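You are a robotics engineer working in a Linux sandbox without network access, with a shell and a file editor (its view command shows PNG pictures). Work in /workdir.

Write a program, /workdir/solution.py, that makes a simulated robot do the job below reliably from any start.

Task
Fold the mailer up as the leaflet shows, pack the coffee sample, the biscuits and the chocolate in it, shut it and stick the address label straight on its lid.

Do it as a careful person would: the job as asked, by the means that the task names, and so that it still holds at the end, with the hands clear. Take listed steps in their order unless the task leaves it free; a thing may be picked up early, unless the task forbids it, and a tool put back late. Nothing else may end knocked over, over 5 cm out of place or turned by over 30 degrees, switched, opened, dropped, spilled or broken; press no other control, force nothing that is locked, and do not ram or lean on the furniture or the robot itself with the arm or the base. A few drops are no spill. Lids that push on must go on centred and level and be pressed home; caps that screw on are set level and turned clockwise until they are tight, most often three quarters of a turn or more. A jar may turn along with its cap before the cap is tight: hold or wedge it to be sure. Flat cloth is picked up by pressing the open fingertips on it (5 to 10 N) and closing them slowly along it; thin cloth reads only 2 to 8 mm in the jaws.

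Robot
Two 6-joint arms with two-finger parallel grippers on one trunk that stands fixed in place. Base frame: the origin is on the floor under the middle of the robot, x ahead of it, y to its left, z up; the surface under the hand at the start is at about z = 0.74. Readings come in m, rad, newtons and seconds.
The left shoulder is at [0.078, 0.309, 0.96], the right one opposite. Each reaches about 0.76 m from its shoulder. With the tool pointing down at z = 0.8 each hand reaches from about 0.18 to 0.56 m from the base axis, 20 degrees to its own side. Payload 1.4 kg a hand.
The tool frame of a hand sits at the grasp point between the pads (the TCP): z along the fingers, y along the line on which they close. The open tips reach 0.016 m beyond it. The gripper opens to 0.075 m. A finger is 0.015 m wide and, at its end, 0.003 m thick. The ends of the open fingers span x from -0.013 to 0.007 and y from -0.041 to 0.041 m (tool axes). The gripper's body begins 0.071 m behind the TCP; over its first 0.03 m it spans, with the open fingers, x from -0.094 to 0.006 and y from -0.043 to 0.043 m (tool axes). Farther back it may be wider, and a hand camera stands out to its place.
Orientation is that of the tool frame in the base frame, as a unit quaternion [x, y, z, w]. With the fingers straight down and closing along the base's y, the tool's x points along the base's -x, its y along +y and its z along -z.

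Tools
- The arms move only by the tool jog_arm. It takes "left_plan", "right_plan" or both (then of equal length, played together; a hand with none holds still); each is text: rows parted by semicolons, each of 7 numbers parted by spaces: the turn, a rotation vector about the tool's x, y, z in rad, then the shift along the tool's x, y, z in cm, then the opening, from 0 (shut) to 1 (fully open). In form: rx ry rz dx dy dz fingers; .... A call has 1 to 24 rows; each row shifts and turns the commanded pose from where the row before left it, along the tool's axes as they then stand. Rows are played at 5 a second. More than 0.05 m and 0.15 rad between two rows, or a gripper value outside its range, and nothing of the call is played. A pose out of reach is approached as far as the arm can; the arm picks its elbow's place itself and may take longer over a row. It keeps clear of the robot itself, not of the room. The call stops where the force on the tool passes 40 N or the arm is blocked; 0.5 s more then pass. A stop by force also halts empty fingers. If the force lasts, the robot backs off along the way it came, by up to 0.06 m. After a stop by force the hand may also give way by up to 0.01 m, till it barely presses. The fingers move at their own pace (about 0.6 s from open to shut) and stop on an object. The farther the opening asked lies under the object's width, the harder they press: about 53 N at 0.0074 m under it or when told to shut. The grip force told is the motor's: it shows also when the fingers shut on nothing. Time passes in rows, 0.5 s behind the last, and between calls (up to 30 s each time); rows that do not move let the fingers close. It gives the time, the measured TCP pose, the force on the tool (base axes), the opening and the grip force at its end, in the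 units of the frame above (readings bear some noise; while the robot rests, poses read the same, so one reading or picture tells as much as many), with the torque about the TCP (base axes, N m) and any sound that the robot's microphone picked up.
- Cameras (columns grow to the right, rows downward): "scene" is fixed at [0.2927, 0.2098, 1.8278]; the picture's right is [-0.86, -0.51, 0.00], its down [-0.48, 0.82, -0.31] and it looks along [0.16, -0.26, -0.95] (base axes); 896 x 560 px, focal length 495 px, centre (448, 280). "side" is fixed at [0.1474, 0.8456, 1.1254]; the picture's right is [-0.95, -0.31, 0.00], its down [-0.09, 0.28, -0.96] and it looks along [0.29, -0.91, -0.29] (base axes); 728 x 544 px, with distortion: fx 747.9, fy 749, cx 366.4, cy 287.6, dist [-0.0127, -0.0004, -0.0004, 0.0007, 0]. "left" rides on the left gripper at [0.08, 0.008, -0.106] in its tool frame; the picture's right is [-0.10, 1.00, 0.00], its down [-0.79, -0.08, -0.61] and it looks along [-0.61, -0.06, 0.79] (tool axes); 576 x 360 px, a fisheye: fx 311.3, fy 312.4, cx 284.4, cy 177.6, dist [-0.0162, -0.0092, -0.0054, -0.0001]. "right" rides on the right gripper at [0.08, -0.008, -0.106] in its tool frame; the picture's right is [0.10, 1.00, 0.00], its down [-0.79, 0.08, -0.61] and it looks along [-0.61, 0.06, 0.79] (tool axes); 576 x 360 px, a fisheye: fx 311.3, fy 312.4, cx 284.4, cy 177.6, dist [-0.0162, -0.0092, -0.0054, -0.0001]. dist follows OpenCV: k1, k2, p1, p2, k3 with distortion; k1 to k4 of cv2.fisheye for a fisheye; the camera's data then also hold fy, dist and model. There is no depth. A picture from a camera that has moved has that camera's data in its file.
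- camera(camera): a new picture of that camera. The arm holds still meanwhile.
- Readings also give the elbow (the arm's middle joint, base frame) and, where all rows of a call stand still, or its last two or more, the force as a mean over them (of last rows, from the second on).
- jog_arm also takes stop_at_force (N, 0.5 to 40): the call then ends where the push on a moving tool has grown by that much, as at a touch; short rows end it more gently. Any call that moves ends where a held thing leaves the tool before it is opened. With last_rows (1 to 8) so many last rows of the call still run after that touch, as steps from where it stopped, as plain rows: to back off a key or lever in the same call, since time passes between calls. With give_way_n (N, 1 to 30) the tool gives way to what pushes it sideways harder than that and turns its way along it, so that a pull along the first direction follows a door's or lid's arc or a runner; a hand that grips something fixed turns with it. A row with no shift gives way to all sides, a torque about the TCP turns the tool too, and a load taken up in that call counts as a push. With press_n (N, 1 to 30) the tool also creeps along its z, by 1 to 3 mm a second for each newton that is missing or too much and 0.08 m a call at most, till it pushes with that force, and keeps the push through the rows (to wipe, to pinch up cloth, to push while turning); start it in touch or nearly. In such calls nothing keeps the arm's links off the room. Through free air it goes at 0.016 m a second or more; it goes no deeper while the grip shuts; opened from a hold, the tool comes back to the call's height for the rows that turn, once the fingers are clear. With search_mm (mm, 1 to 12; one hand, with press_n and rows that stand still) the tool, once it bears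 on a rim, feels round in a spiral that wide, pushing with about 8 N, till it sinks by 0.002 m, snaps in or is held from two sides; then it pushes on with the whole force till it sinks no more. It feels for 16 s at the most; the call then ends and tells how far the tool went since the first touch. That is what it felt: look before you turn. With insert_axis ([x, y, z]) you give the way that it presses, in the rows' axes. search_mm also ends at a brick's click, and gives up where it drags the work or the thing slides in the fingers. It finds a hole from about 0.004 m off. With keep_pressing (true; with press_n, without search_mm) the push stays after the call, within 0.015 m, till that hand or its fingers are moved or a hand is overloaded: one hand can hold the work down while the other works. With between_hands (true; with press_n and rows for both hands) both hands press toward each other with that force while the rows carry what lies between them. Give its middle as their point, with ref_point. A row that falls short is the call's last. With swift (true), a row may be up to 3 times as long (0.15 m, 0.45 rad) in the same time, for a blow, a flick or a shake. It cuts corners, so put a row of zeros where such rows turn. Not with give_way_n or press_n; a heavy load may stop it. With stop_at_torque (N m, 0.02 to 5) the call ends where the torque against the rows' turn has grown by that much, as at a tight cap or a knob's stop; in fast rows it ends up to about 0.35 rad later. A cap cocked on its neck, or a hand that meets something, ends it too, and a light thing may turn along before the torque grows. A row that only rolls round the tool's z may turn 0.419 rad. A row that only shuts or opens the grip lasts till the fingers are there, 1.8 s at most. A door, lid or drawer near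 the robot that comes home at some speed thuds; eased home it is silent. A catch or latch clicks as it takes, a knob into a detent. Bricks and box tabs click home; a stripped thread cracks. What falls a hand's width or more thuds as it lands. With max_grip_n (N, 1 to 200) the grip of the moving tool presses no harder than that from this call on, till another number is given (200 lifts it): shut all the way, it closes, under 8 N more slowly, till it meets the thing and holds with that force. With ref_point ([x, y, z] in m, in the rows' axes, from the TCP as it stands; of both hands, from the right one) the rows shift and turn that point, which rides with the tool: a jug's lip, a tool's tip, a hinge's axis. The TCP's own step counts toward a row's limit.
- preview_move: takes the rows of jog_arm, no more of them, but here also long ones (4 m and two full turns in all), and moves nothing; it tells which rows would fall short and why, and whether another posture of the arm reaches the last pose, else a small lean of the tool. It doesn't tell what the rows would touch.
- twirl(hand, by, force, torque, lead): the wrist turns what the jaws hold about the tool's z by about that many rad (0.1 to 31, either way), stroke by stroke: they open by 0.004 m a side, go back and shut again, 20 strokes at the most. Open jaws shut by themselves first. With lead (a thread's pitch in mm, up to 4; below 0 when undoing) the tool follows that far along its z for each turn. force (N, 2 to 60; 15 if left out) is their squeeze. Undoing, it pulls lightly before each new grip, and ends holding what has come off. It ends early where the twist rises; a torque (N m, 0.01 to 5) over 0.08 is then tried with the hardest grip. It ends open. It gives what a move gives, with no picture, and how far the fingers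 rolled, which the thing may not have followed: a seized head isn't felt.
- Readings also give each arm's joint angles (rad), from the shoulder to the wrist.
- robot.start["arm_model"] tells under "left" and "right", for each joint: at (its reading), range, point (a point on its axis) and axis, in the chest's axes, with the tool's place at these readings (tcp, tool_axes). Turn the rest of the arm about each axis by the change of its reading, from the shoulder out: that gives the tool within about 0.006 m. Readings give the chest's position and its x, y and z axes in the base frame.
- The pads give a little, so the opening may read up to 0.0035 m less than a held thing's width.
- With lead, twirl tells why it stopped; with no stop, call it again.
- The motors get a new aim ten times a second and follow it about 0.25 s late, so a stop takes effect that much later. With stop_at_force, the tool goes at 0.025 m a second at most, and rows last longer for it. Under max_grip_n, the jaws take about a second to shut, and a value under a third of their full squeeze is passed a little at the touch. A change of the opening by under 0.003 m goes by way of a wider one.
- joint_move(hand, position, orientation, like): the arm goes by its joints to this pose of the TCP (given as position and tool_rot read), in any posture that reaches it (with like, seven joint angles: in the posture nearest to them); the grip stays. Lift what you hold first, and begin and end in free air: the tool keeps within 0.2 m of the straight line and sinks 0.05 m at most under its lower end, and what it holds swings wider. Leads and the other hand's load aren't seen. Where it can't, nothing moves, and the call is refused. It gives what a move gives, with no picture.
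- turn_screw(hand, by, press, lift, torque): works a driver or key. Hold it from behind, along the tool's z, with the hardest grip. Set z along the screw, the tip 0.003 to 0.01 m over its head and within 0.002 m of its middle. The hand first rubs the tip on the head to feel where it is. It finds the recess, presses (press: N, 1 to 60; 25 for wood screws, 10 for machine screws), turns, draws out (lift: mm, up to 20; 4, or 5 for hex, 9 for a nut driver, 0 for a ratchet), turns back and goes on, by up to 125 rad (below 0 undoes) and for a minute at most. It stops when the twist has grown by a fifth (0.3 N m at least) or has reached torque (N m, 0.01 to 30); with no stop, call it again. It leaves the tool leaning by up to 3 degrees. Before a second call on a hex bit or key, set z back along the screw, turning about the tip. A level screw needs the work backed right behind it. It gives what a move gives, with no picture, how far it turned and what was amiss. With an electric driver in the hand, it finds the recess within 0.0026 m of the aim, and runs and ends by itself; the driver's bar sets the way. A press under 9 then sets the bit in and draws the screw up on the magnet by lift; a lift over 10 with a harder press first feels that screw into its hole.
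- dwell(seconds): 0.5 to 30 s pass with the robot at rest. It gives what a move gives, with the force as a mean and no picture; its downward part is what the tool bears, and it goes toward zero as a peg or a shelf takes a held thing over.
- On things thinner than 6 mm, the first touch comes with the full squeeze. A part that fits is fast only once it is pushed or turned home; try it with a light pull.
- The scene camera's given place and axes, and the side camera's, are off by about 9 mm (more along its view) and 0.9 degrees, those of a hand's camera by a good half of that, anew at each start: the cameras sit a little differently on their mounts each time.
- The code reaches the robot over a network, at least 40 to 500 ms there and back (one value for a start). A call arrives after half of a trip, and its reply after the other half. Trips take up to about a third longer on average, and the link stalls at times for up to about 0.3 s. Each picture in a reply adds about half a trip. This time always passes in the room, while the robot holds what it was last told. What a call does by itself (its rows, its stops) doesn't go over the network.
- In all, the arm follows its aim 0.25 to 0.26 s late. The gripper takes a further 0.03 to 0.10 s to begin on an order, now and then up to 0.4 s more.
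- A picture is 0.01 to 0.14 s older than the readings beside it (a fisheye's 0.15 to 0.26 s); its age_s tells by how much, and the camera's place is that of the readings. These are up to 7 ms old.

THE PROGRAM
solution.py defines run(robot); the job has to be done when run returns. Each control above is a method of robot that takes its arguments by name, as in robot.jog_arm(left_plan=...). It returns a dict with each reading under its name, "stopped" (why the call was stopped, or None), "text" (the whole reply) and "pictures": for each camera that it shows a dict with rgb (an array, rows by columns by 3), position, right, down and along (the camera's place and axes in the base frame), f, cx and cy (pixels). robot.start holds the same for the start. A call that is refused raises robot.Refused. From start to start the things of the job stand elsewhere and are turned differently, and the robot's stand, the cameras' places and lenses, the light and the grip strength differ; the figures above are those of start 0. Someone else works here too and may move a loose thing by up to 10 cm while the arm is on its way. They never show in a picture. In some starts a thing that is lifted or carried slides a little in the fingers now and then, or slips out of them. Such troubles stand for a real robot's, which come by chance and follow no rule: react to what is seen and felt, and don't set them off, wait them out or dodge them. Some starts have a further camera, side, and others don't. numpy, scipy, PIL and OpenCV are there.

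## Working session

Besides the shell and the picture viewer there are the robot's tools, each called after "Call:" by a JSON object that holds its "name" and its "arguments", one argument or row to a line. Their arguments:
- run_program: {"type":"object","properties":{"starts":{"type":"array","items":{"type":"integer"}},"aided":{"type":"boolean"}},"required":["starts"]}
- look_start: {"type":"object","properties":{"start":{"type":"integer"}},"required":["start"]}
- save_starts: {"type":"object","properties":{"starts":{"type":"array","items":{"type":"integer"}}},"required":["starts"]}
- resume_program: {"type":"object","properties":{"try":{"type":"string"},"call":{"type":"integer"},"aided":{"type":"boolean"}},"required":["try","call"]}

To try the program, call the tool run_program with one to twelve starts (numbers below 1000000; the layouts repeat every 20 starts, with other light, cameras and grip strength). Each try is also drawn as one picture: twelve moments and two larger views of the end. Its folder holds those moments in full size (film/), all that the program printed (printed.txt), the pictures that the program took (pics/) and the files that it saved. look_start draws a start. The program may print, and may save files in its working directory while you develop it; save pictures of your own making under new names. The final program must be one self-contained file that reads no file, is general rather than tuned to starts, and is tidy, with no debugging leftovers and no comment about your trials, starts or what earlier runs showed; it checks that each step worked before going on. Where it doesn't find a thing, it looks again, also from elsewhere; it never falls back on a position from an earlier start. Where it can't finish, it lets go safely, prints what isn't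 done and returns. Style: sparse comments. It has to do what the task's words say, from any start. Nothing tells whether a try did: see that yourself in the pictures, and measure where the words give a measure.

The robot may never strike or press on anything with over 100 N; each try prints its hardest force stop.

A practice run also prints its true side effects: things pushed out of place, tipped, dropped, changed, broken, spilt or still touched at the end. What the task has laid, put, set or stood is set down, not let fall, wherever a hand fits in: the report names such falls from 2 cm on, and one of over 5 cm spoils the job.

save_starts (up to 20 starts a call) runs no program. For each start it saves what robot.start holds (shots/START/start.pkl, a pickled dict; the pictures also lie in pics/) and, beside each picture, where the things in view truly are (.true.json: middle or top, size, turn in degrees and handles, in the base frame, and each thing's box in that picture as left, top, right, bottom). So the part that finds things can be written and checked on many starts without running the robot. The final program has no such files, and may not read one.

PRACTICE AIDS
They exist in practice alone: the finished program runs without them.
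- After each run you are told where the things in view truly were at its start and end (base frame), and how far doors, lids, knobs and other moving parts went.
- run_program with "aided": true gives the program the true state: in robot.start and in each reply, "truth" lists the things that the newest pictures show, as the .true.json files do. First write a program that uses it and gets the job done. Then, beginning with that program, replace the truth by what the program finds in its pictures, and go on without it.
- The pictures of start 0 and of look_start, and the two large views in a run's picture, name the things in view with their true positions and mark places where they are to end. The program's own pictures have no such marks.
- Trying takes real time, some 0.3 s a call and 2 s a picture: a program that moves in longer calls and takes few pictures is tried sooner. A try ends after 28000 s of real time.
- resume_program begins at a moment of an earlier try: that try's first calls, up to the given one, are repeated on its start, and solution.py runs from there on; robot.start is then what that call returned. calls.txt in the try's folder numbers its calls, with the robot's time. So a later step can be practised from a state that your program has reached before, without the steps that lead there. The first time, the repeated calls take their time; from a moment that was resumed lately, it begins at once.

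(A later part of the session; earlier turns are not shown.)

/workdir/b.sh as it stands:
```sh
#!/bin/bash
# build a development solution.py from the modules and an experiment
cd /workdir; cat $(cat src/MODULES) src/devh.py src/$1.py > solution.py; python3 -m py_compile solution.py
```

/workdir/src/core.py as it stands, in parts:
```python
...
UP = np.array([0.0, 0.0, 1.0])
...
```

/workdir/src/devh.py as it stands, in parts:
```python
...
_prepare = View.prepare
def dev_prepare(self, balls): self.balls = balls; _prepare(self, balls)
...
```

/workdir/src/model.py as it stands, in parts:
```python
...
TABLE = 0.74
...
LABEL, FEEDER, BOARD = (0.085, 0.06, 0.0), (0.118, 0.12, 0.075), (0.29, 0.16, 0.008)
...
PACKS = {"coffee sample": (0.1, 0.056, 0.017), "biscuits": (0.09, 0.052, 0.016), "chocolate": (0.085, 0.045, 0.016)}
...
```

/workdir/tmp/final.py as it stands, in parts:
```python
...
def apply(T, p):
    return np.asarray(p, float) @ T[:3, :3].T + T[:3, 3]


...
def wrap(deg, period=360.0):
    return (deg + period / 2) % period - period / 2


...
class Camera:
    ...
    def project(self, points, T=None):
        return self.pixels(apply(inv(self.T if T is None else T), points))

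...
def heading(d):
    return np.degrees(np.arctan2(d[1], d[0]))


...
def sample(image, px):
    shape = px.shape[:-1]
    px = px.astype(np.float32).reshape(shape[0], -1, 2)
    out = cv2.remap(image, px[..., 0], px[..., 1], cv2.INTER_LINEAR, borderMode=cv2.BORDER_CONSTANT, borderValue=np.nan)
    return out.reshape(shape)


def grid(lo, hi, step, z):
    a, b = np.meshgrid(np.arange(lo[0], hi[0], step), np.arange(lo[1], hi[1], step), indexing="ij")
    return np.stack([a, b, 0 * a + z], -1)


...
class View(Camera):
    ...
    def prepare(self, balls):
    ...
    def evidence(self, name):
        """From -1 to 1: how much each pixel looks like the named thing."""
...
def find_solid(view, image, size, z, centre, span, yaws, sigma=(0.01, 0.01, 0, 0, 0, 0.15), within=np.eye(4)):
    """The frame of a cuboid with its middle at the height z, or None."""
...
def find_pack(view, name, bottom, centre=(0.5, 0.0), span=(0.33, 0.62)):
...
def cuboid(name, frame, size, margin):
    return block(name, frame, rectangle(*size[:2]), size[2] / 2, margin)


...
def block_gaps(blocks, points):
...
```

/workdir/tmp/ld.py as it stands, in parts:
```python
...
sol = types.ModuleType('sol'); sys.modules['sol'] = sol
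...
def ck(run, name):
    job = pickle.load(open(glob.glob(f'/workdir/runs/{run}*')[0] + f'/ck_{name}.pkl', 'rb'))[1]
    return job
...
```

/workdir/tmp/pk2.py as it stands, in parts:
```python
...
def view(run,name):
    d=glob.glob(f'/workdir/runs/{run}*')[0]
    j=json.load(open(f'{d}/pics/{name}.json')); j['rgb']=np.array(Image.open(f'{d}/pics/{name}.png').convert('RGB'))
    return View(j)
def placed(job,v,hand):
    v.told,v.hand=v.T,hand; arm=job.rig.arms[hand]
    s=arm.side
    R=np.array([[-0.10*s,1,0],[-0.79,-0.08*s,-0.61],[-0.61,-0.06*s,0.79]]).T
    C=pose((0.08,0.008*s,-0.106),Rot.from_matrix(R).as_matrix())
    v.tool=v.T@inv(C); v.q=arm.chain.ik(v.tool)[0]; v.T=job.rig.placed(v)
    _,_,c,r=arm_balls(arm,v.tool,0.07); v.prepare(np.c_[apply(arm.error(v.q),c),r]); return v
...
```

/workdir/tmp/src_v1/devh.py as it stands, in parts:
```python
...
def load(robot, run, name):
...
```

View /workdir/tmp/m.png

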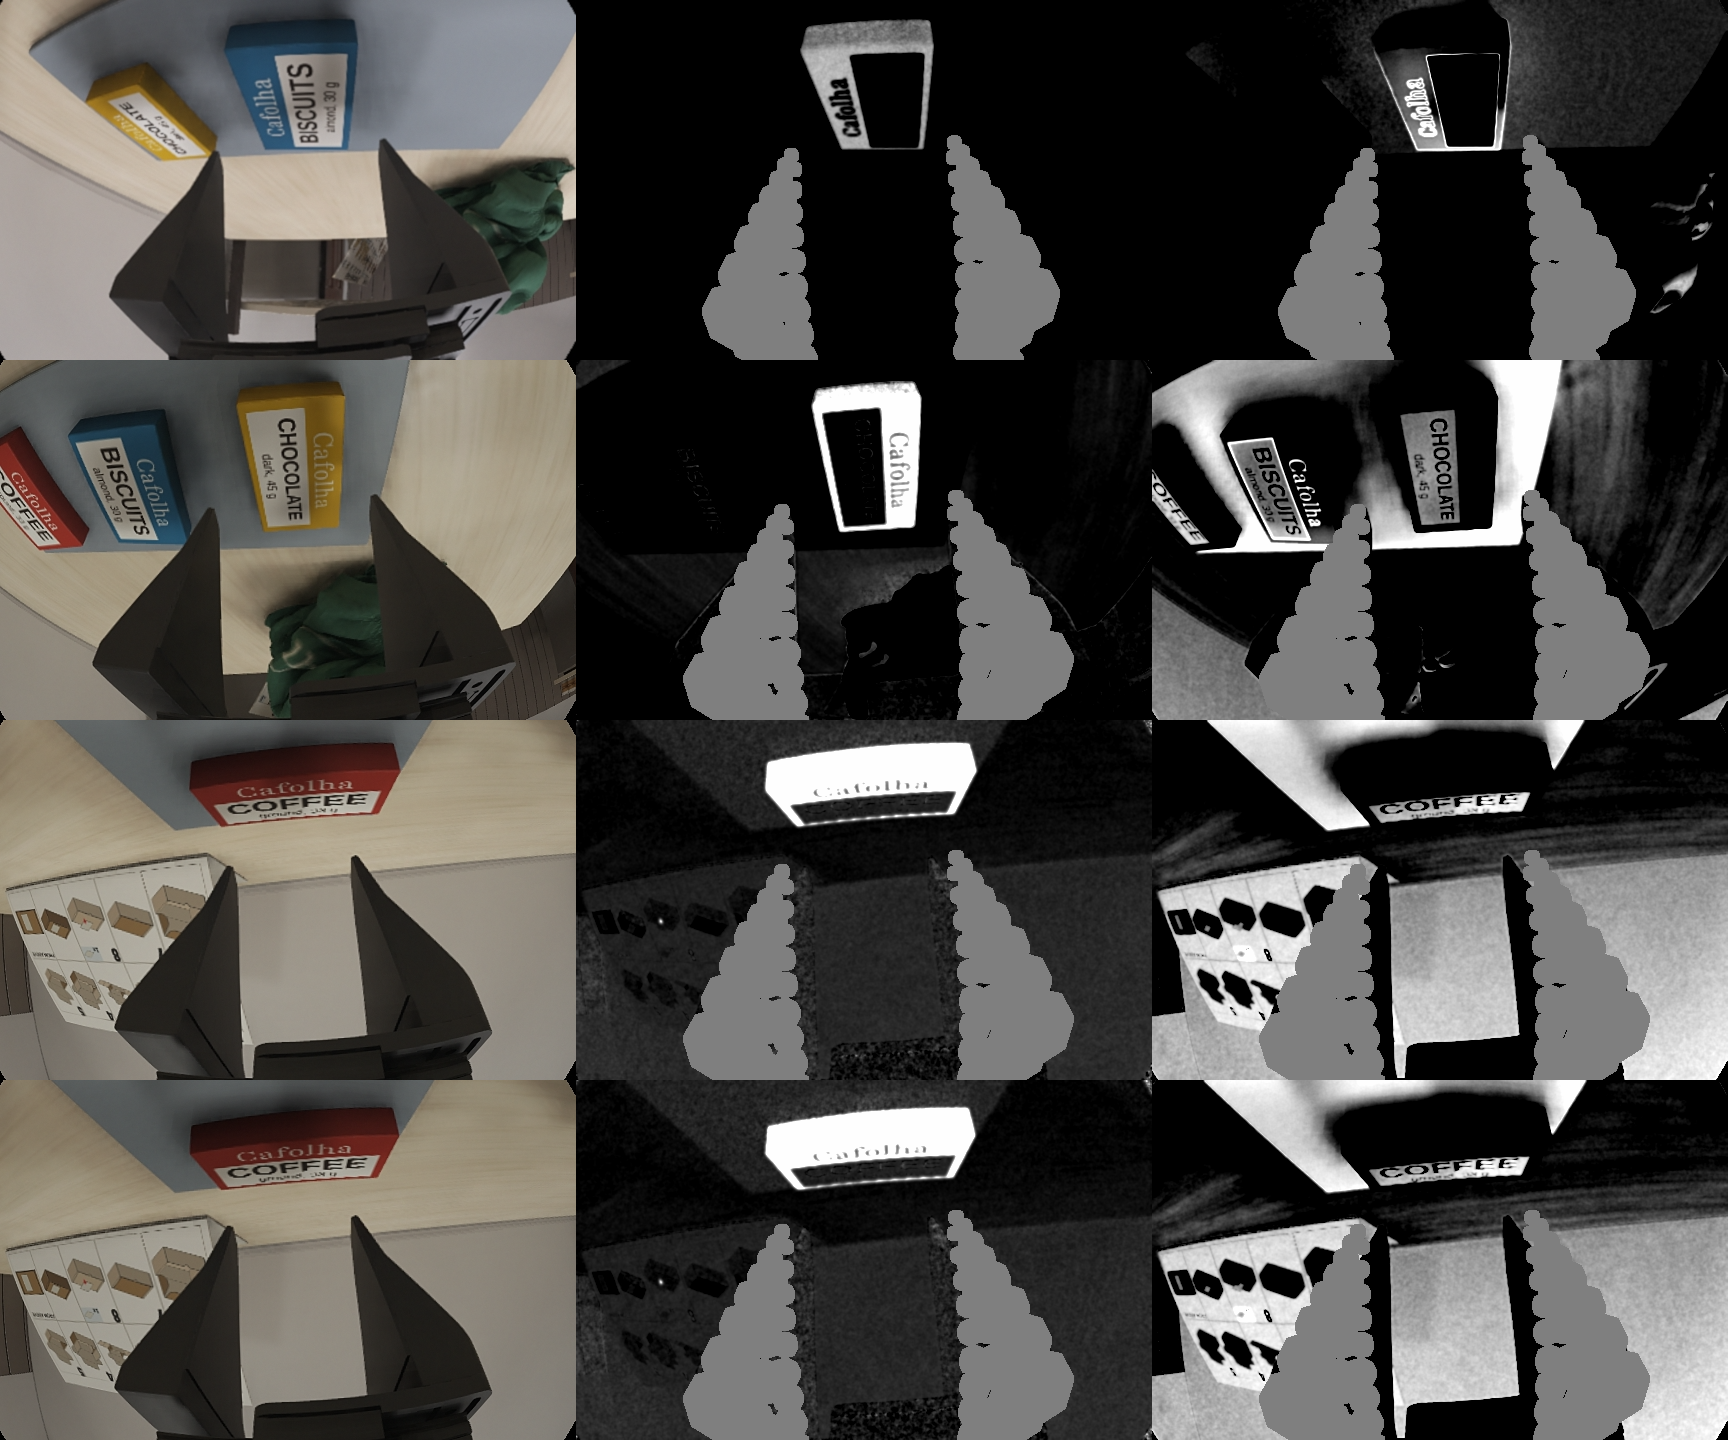

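```bash
cd /workdir; python3 - <<'E'
import sys; sys.path.insert(0,'/workdir/tmp'); from ed import sub, cut
sub('see','''    def prepare(self, balls):''','''    def prepare(self, balls, covers=()):''',
'''        table = np.array([sample(m, self.project(grid((0.2, -0.6), (0.75, 0.5), 0.01, TABLE))).ravel() for m in maps])
        table = table[:, np.isfinite(table[2])]
''','''        spots = grid((0.2, -0.6), (0.75, 0.5), 0.01, TABLE)
        table = np.array([sample(m, self.project(spots)).ravel() for m in maps])
        bare = np.isfinite(table[2])
        for cover in covers:
            bare &= block_gaps([cover], spots).ravel() > 0.015
        table = table[:, bare]
''',
'''    patch = np.where(cv2.erode(filled, np.ones((3, 3), np.uint8)), view.evidence("pale"), view.evidence("label"))
''','''    within = cv2.erode(filled, np.ones((5, 5) if view.hand else (3, 3), np.uint8))
    patch = np.where(within, *((1, -1) if view.hand else (view.evidence("pale"), view.evidence("label"))))
''',
'''    return find_solid(view, image, PACKS[name], z, centre, span, range(0, 180, 6))''','''    return find_solid(view, image, PACKS[name], z, centre, span, range(0, 180, 6), (0.01, 0.01, 0.002 * bool(view.hand), 0, 0, 0.15))''')
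sub('rig','''        self.scene_cal = np.zeros(6)
''','''        self.scene_cal, self.covers = np.zeros(6), []
''','view.prepare(np.concatenate(balls))','view.prepare(np.concatenate(balls), self.covers)')
sub('job','''        self.board, self.things["board"] = frame, cuboid("board", frame, BOARD, 0.006)
''','''        self.board, self.things["board"] = frame, cuboid("board", frame, BOARD, 0.006)
        self.rig.covers = [self.things["board"]]
''')
sub('devh','def dev_prepare(self, balls): self.balls = balls; _prepare(self, balls)','def dev_prepare(self, balls, covers=()): self.balls, self.covers = balls, covers; _prepare(self, balls, covers)')
E
./b.sh x2; cat > tmp/pk3.py <<'E'
from pk2 import *
for d in sorted(glob.glob('/workdir/runs/084_start*')):
    run=d.split('/')[-1]
    if not os.path.exists(d+'/ck_fold_side_left.pkl') or not os.path.exists(d+'/ck_fold_side_right.pkl'): continue
    job=ck(run,'fold_side_left'); job.rig.covers=[job.things['board']]
    for f in sorted(glob.glob(d+'/pics/*_left.json'),key=lambda f:int(f.split('/')[-1].split('_')[0])):
        n=int(f.split('/')[-1].split('_')[0])
        j=json.load(open(f))
        if n<600 or j['position'][1]<0.1 or j['position'][2]>0.95: continue
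        v=placed(job,view(run,f.split('/')[-1][:-5]),'left'); v.prepare(v.balls,job.rig.covers)
        c=apply(v.tool,(0,0,0.04))
        if c[2]>0.79 or block_gaps(job.rig.covers,c*(1,1,0)+TABLE*UP)[0]>0.1: continue
        name=min(job.packs,key=lambda k:np.linalg.norm(job.packs[k][:2,3]-c[:2]))
        out=[]
        for name in PACKS:
            sol.note=lambda *a: out.append('(%.2f %.2f)'%a[1:]); sol.VERBOSE=True
            F=find_pack(v,name,.748,c[:2],(0.13,0.13))
            out.append(name[:4]+(' None' if F is None else ' %s z%.1f %.0f'%((F[:2,3]-job.packs[name][:2,3])*1e3,(F[2,3]-job.packs[name][2,3])*1e3,wrap(heading(F[:3,0])-heading(job.packs[name][:3,0]),180))))
        print(run[-2:],n,*out)
E
cd tmp; python3 pk3.py
```

```text
25 811 (0.70 1.00) coff [1.1 7. ] z-3.0 0 (0.76 1.00) bisc [-0.4  7.5] z-2.4 0 (0.81 0.90) choc [-2.6  9.2] z-4.1 -1
25 880 coff None bisc None (0.81 0.85) choc [-1.3  6.1] z-3.5 -1
25 954 (0.78 0.99) coff [5.8 4. ] z-1.0 1 bisc None choc None
25 977 (0.73 1.00) coff [-87.    3.3] z-1.9 1 bisc None choc None
28 808 (0.76 1.00) coff [-3.1  0.2] z0.8 0 (0.81 0.98) bisc [-1.7  1.8] z-2.3 -0 choc None
28 839 (0.72 0.84) coff [-3.6  1.7] z-4.0 0 (0.84 1.00) bisc [-1.5  1.2] z-2.5 -1 choc None
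28 865 (0.72 0.83) coff [-2.   2.8] z-5.9 0 (0.82 0.93) bisc [-1.9  1.5] z-2.4 -0 choc None
28 895 (0.73 0.83) coff [-2.7  3. ] z-6.5 0 (0.84 0.94) bisc [-1.8  1.2] z-2.6 -0 choc None
28 925 (0.73 0.84) coff [-4.7  3.6] z-6.5 1 (0.82 1.00) bisc [-2.2  1.9] z-2.4 -0 choc None
28 963 (0.74 0.81) coff [-10.8   4.5] z-6.3 1 (0.83 1.00) bisc [-5.8  2.7] z-2.0 -0 choc None
28 993 (0.73 0.82) coff [-13.4   4. ] z-6.6 1 (0.85 1.00) bisc [-5.5  2.3] z-2.2 -0 choc None
28 1023 (0.72 0.82) coff [-18.9   3.8] z-6.7 1 (0.84 1.00) bisc [-8.9  1.6] z-2.4 -1 choc None
28 1052 (0.72 0.82) coff [-19.    5.2] z-6.7 2 (0.85 1.00) bisc [-9.   3.4] z-2.3 -0 choc None
28 1076 (0.73 0.82) coff [-18.7   3.8] z-6.7 1 (0.86 1.00) bisc [-8.9  1.6] z-2.1 -1 choc None
30 761 (0.69 1.00) coff [-5.1  3.6] z-0.6 -1 (0.84 1.00) bisc [-6.   4.1] z0.8 -0 (0.84 0.99) choc [-8.9  5.9] z-0.8 0
30 832 coff None bisc None (0.78 1.00) choc [-8.2  1.5] z-1.1 -0
30 836 coff None bisc None (0.81 1.00) choc [-8.4  2.4] z-1.1 -0
30 907 (0.78 0.97) coff [-2.2  1.7] z0.4 -0 bisc None choc None
30 933 (0.79 1.00) coff [-94.5  12.4] z1.5 -1 bisc None choc None
31 749 (0.77 1.00) coff [-0.  -0.3] z2.2 -0 (0.88 1.00) bisc [2.5 1.6] z-0.9 -1 choc None
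31 822 coff None (0.84 1.00) bisc [1.5 4.1] z1.9 -0 (0.69 1.00) choc [5.9 6.1] z0.4 -1
31 839 coff None (0.83 1.00) bisc [1.3 3.5] z1.8 -0 (0.69 1.00) choc [5.9 5.6] z-0.1 -1
31 856 coff None (0.82 1.00) bisc [1.2 4.4] z0.8 -0 (0.70 1.00) choc [5.3 6.3] z-0.8 -1
31 874 coff None (0.86 1.00) bisc [2.2 0.8] z1.8 -0 (0.67 1.00) choc [6.9 2.2] z0.3 -1
31 890 coff None (0.85 1.00) bisc [1.9 1.6] z1.8 -0 (0.67 1.00) choc [6.6 3.3] z0.2 -1
31 911 coff None (0.90 1.00) bisc [ 2.7 -2. ] z0.9 0 (0.85 1.00) choc [ 5.2 -4.2] z-2.1 -0
31 928 coff None (0.87 1.00) bisc [ 5.  -3.7] z0.9 -0 (0.68 0.81) choc [11.7 -6.8] z-0.8 0
31 939 coff None (0.85 1.00) bisc [ 4.6 -3.4] z0.4 -0 (0.73 0.95) choc [ 9.9 -5.6] z-1.0 -0
31 966 coff None (0.83 1.00) bisc [-90.1  24.4] z0.2 -1 choc None
31 974 coff None (0.82 1.00) bisc [-90.   23.5] z0.3 -1 choc None
31 1076 coff None bisc None (0.85 0.99) choc [-27.2  -6.7] z0.7 -0
31 1108 coff None bisc None (0.84 0.99) choc [-182.7    6.9] z-0.1 -1
32 795 (0.71 1.00) coff [-6.3  0.5] z0.5 0 (0.83 1.00) bisc [-3.5  1.9] z-2.9 -0 choc None
32 863 coff None (0.81 1.00) bisc [-4.2 -0.3] z0.2 -0 (0.69 0.98) choc [-1.1 -1.6] z-2.3 0
32 931 coff None bisc None (0.78 0.99) choc [-2.3 -1. ] z-1.0 -0
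35 816 (0.81 1.00) coff [-6.9  4.1] z1.2 0 (0.85 1.00) bisc [-6.4  4.6] z-0.9 -0 (0.74 0.85) choc [-4.7  5.9] z-2.9 1
35 890 (0.72 1.00) coff [-7.3  0.5] z-1.7 -0 bisc None choc None
35 964 coff None bisc None (0.75 0.87) choc [0.9 2. ] z-2.9 1
35 991 coff None bisc None (0.85 0.94) choc [-100.6  -13.7] z-2.7 2
36 778 (0.74 1.00) coff [-4.6 -1.4] z1.1 2 (0.82 1.00) bisc [-2.8  1. ] z-2.1 -0 choc None
36 783 (0.75 1.00) coff [-4.8 -2. ] z1.2 2 (0.83 1.00) bisc [-3.1  0.2] z-2.0 -0 choc None
36 845 coff None (0.79 1.00) bisc [-89.8  -8.3] z-0.8 0 (0.67 0.91) choc [-0.2  0.2] z-2.3 1
36 854 coff None (0.82 1.00) bisc [-89.   -8.5] z-0.3 0 choc None
36 919 coff None bisc None (0.80 1.00) choc [ 2.5 -1.3] z-0.7 -0
36 946 coff None bisc None (0.84 1.00) choc [-92.8   4.1] z-0.5 -0
38 779 coff None (0.78 0.90) bisc [-1.8  6.4] z-6.1 0 (0.74 1.00) choc [-2.8  6.8] z-4.4 -0
38 796 coff None (0.72 0.56) bisc [-5.2  3. ] z-8.5 -0 (0.67 0.96) choc [-5.2  4.5] z-7.3 -1
38 814 coff None (0.82 0.93) bisc [2.4 2.9] z-4.0 -0 (0.77 1.00) choc [1.2 4. ] z-3.3 -1
38 891 (0.56 0.62) coff [-4.4  9.6] z-0.8 1 (0.75 0.99) bisc [1.5 3. ] z-4.5 0 choc None
38 916 coff None (0.79 1.00) bisc [-116.2   47.8] z-4.8 -1 choc None
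38 925 coff None (0.79 1.00) bisc [-117.5   45.5] z-4.3 -1 choc None
38 1086 (0.76 1.00) coff [-213.4   63.6] z-3.5 -2 bisc None choc None
38 1103 (0.74 1.00) coff [-212.9   64.3] z-3.6 -2 bisc None choc None
39 779 (0.68 1.00) coff [-6.3 -0.1] z-2.0 0 (0.78 1.00) bisc [-3.5  0. ] z-5.5 -1 choc None
39 789 (0.71 1.00) coff [-5.7  0.6] z-1.0 0 (0.81 1.00) bisc [-2.6  0.7] z-4.2 -1 choc None
39 852 coff None (0.79 1.00) bisc [-1.5 -1.7] z-1.7 -0 (0.62 0.82) choc [-1.3 -2. ] z-1.6 2
39 945 coff None bisc None (0.82 0.94) choc [-88.  -17.2] z-1.8 0
```

```bash
cd /workdir; wc -c src/*.py; cat src/pack.py
```

```text
  2143 src/bot0.py
  6073 src/calib.py
  6117 src/core.py
  7486 src/devh.py
 22489 src/fold.py
 14434 src/job.py
 10612 src/label.py
  9204 src/lid.py
  4691 src/model.py
  8897 src/pack.py
 11534 src/rig.py
 12211 src/see.py
 10008 src/space.py
  6326 src/track.py
  1180 src/x0.py
   764 src/x1.py
   167 src/x2.py
   583 src/x3.py
   687 src/x4.py
135606 total


class Packing(Folding):
    def pack(self, place):
        self.bring(place)
        while len(self.stowed) < len(PACKS):
            for name in PACKS:
                if name not in self.stowed:
                    self.seek_pack(name)
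            left = [name for name in PACKS if name not in self.stowed]
            near = sorted(left, key=lambda name: self.pack_range(name, "left"))
            name, hand, drawn = self.choose(Packing.stow, [(n, "left", False) for n in left] + [(near[0], "left", True)] + [(n, "right", False) for n in left])
            self.until(lambda: name in self.stowed, lambda: self.stow_again(name), f"the {name} is not packed", tries=5)

    def return_board(self):
        def drag():
            self.drag_board(self.rig.arms[HANDS[int(self.board[1, 3] < 0)]], -self.board_shift)

        with contextlib.suppress(Failed):
            self.until(lambda: np.linalg.norm(self.board_shift) < 0.02, drag, "the board is not back")

    def pack_range(self, name, hand):
        return np.linalg.norm((self.packs[name][:3, 3] - self.rig.arms[hand].chain.point[0])[:2])

    def seek_pack(self, name):
        if self.rig.robot:
            self.seek(lambda view: self.see_pack(view, name), f"the {name}", self.packs.pop(name, None))

    def seek(self, see, what, last):
        """Looks for a thing from above, and then with the hands' cameras from several places."""
        if see(self.rig.look()):
            return
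        self.clear()
        if see(self.rig.look()):
            return
        for arm in sorted(self.rig.arms.values(), key=lambda a: 0 if last is None else -a.side * last[1, 3]):
            for x, y, toward, lean in ((0.27, 0.4, 10, 0), (0.38, 0.3, 0, 25), (0.32, 0.1, -30, 10), (0.3, 0.5, 30, 10)):
                self.go(arm, Step(pose((x, arm.side * y, 0.99), tool(arm.side * toward, lean)), width=OPEN), settle=False)
                if see(self.rig.look(arm)) or see(self.rig.look()):
                    return
            self.park(arm)
        raise Failed(f"{what} is not to be seen")

    def stow_again(self, name):
        self.seek_pack(name)
        if self.lies_well(name):
            self.stowed.append(name)
        else:
            self.perform(Packing.stow, [(name, hand, drawn) for drawn in (False, True) for hand in HANDS])

    def lies_well(self, name):
        """Whether a pack lies in the mailer, clear of where the lid's flaps will come."""
        return (np.abs(apply(inv(self.frame) @ self.packs[name], corners(PACKS[name]))[:, :2]) < (0.051, 0.069)).all()

    def approach_pack(self, arm, name, choices, **options):
        def look():
            before = self.packs[name]
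            if self.rig.robot and not any(self.see_pack(self.rig.look(eye), name, centre=before[:2, 3], span=(0.13, 0.13)) for eye in (arm, None)):
                raise Failed(f"the {name} is not to be seen")
            return min(distance(before @ pose(0 * UP, rz(a)), self.packs[name]) for a in (0, 180))

        return self.approach(arm, choices, look, **options)

    def drag_board(self, arm, shift):
        """Slides the board with both fingertips pressed on it, and notes how far it has been taken from its place."""
        def find():
            if self.rig.robot:
                self.park(arm)
                self.see_board(self.rig.look())
            return self.board

        def touches(along, lean):
            at, drag = apply(before, (along, 0, BOARD[2] / 2)), 3 * unit(shift)
            turn = tool(heading(at - arm.chain.point[0]), lean)
            path = (0, 0.035, 0, 0), (0, 0.004, 0, 0), (0, 0, 3, 0), (0, 0, 9, 0), (0, 0, 9, 1), (1, 0, 9, 1), (1, 0, 3, 0), (1, 0.035, 0, 0)
            return [self.touch_at(np.eye(4), at + s * shift + z * UP, turn, tip=(0.0065, 0, 0.016), width=0.06, without=("board", *PACKS)[:1 + 3 * s],
                                  push=self.frame[:3, :3].T @ (pull * drag - force * UP)) for s, z, force, pull in path]

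        before = find()
        steps = self.plan(arm, (touches(along, lean) for along in (0, -0.04, 0.04, -0.08, 0.08) for lean in (15, 30, 42)), supple=1)
        self.go(arm, steps[0], ahead=steps)
        self.rig.move({arm: steps[1:]}, speed=0.04)
        self.put_board(pose(shift) @ before)
        shift = find()[:3, 3] - before[:3, 3]
        self.board_shift = self.board_shift + shift
        self.packs.update({name: pose(shift) @ T for name, T in self.packs.items() if name not in self.stowed})
        note("   board dragged", shift * 1e3) if self.rig.robot else None

    def draw_pack(self, arm, name):
        """Draws a pack that lies too far off nearer, with both fingertips hooked behind it or else pressed on it."""
        for _ in range(2):
            excess = self.pack_range(name, arm.name) - 0.6
            if excess > 0.015 and self.packs[name][2, 3] > TABLE + BOARD[2] / 2 + PACKS[name][2] / 2:
                self.drag_board(arm, excess * unit((arm.chain.point[0] - self.packs[name][:3, 3]) * (1, 1, 0)))
                self.seek_pack(name)
        size, way = PACKS[name], max(self.pack_range(name, arm.name) - 0.46, 0.02)

        def frame():
            T = self.packs[name]
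            return T @ pose(size[2] / 2 * UP, rz(90 * np.sign(T[:3, 1] @ (T[:3, 3] - arm.chain.point[0]))))

        def touches(lean, depth):
            x, press = (size[1] / 2 + depth * np.tan(np.radians(lean)), 0) if depth else (0.012 - size[1] / 2, 5)
            path = [(-size[1] / 2, 0.035, 0), (x + 0.6 * depth, 0.02, 0), (x + 0.6 * depth, -depth, 0),
                    (x, -depth, press), (x - way, -depth, press), (x - way + 0.008, 0.02, 0)]
            return [self.touch_at(frame(), (x, 0, z), tool(0, lean), tip=(0.0065, 0, 0.016), width=0.05, push=-force * UP, without=(name,))
                    for x, z, force in path]

        ways = (25, 0.009), (35, 0.009), (45, 0.009), (53, 0.007), (55, 0.005), (45, 0), (53, 0)
        steps = self.approach_pack(arm, name, lambda: itertools.starmap(touches, ways))
        self.rig.move({arm: steps[:2]}, speed=0.05, settle=True)
        self.rig.move({arm: steps[2:]}, speed=0.06)
        self.packs[name] = pose(-way * frame()[:3, 0]) @ self.packs[name]

    def stow(self, name, hand, drawn):
        """Takes a pack across its width and lays it on the others in the middle of the mailer."""
        rig, arm, size = self.rig, self.rig.arms[hand], PACKS[name]
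        if drawn:
            self.draw_pack(arm, name)

        def touches(frame, web, lean, heights, width, give):
            low = 0.0035 + 0.007 * np.sin(np.radians(lean)) - size[2] / 2
            return [self.touch_at(frame, (low + z) * UP, tool(web, lean), width=width, give=give, without=(name, "floor")) for z in heights]

        def bed():
            return self.frame @ pose((self.bed_height(name) + size[2] / 2 - self.frame[2, 3]) * UP, rz(90))

        def taking(lean):
            return (touches(self.packs[name], web, lean, (0.035, 0), min(size[1] + 0.022, OPEN), (6, 0, 0)) for web in (0, 180))

        def laying(lean):
            return (touches(bed(), web, lean, (TABLE + 0.11 - bed()[2, 3], 0.008, 0), size[1] + 0.012, (4, 0, 4)) for web in (180, 0))

        def room(job, lean):
            job.plan(arm, taking(lean), supple=1, limit=0.003), job.plan(arm, laying(lean), supple=1, limit=0.005)

        lean, = self.choose(room, ((0,), (15,), (30,)))
        down, = self.approach_pack(arm, name, lambda: taking(lean), supple=1, limit=0.006)
        rig.move({arm: down}, speed=0.06, settle=True)
        rig.grip(arm, size[1] - 0.005, size[1] + 0.002)
        taken, source = arm.goal, self.packs.pop(name)
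        ends = [(x * (size[0] / 2 - 0.01), y * (size[1] / 2 - 0.01), 0) for x in (-1, 0, 1) for y in (-1, 1)]
        with arm.carrying(np.c_[apply(inv(taken) @ source, ends), [0.012] * 6]):
            try:
                rig.move({arm: pose(0.035 * UP) @ taken}, speed=0.08)
                above, *_ = self.plan(arm, laying(lean), supple=1)
                self.go(arm, above.pose)
                self.observe(hands=[hand])
                above, near, down = self.plan(arm, laying(lean), supple=1)
                if rig.robot and arm.width < size[1] - 0.008:
                    raise Failed(f"the {name} slipped out")
                self.go(arm, above.pose)
            except Failed:
                if rig.robot and arm.width > size[1] - 0.008:
                    self.go(arm, pose(0.035 * UP) @ taken)
                    rig.move({arm: taken}, speed=0.05, settle=True)
                    self.packs[name] = source
                raise
        rig.move({arm: [Step(near.pose), Step(down.pose, -2 * UP, speed=0.015)]}, speed=0.07, settle=True)
        st(arm, self.frame, "laid")
        rig.set_width(arm, down.width)
        rig.move({arm: above}, speed=0.1)
        self.packs[name] = bed()
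        if rig.robot is None:
            self.stowed.append(name)
```

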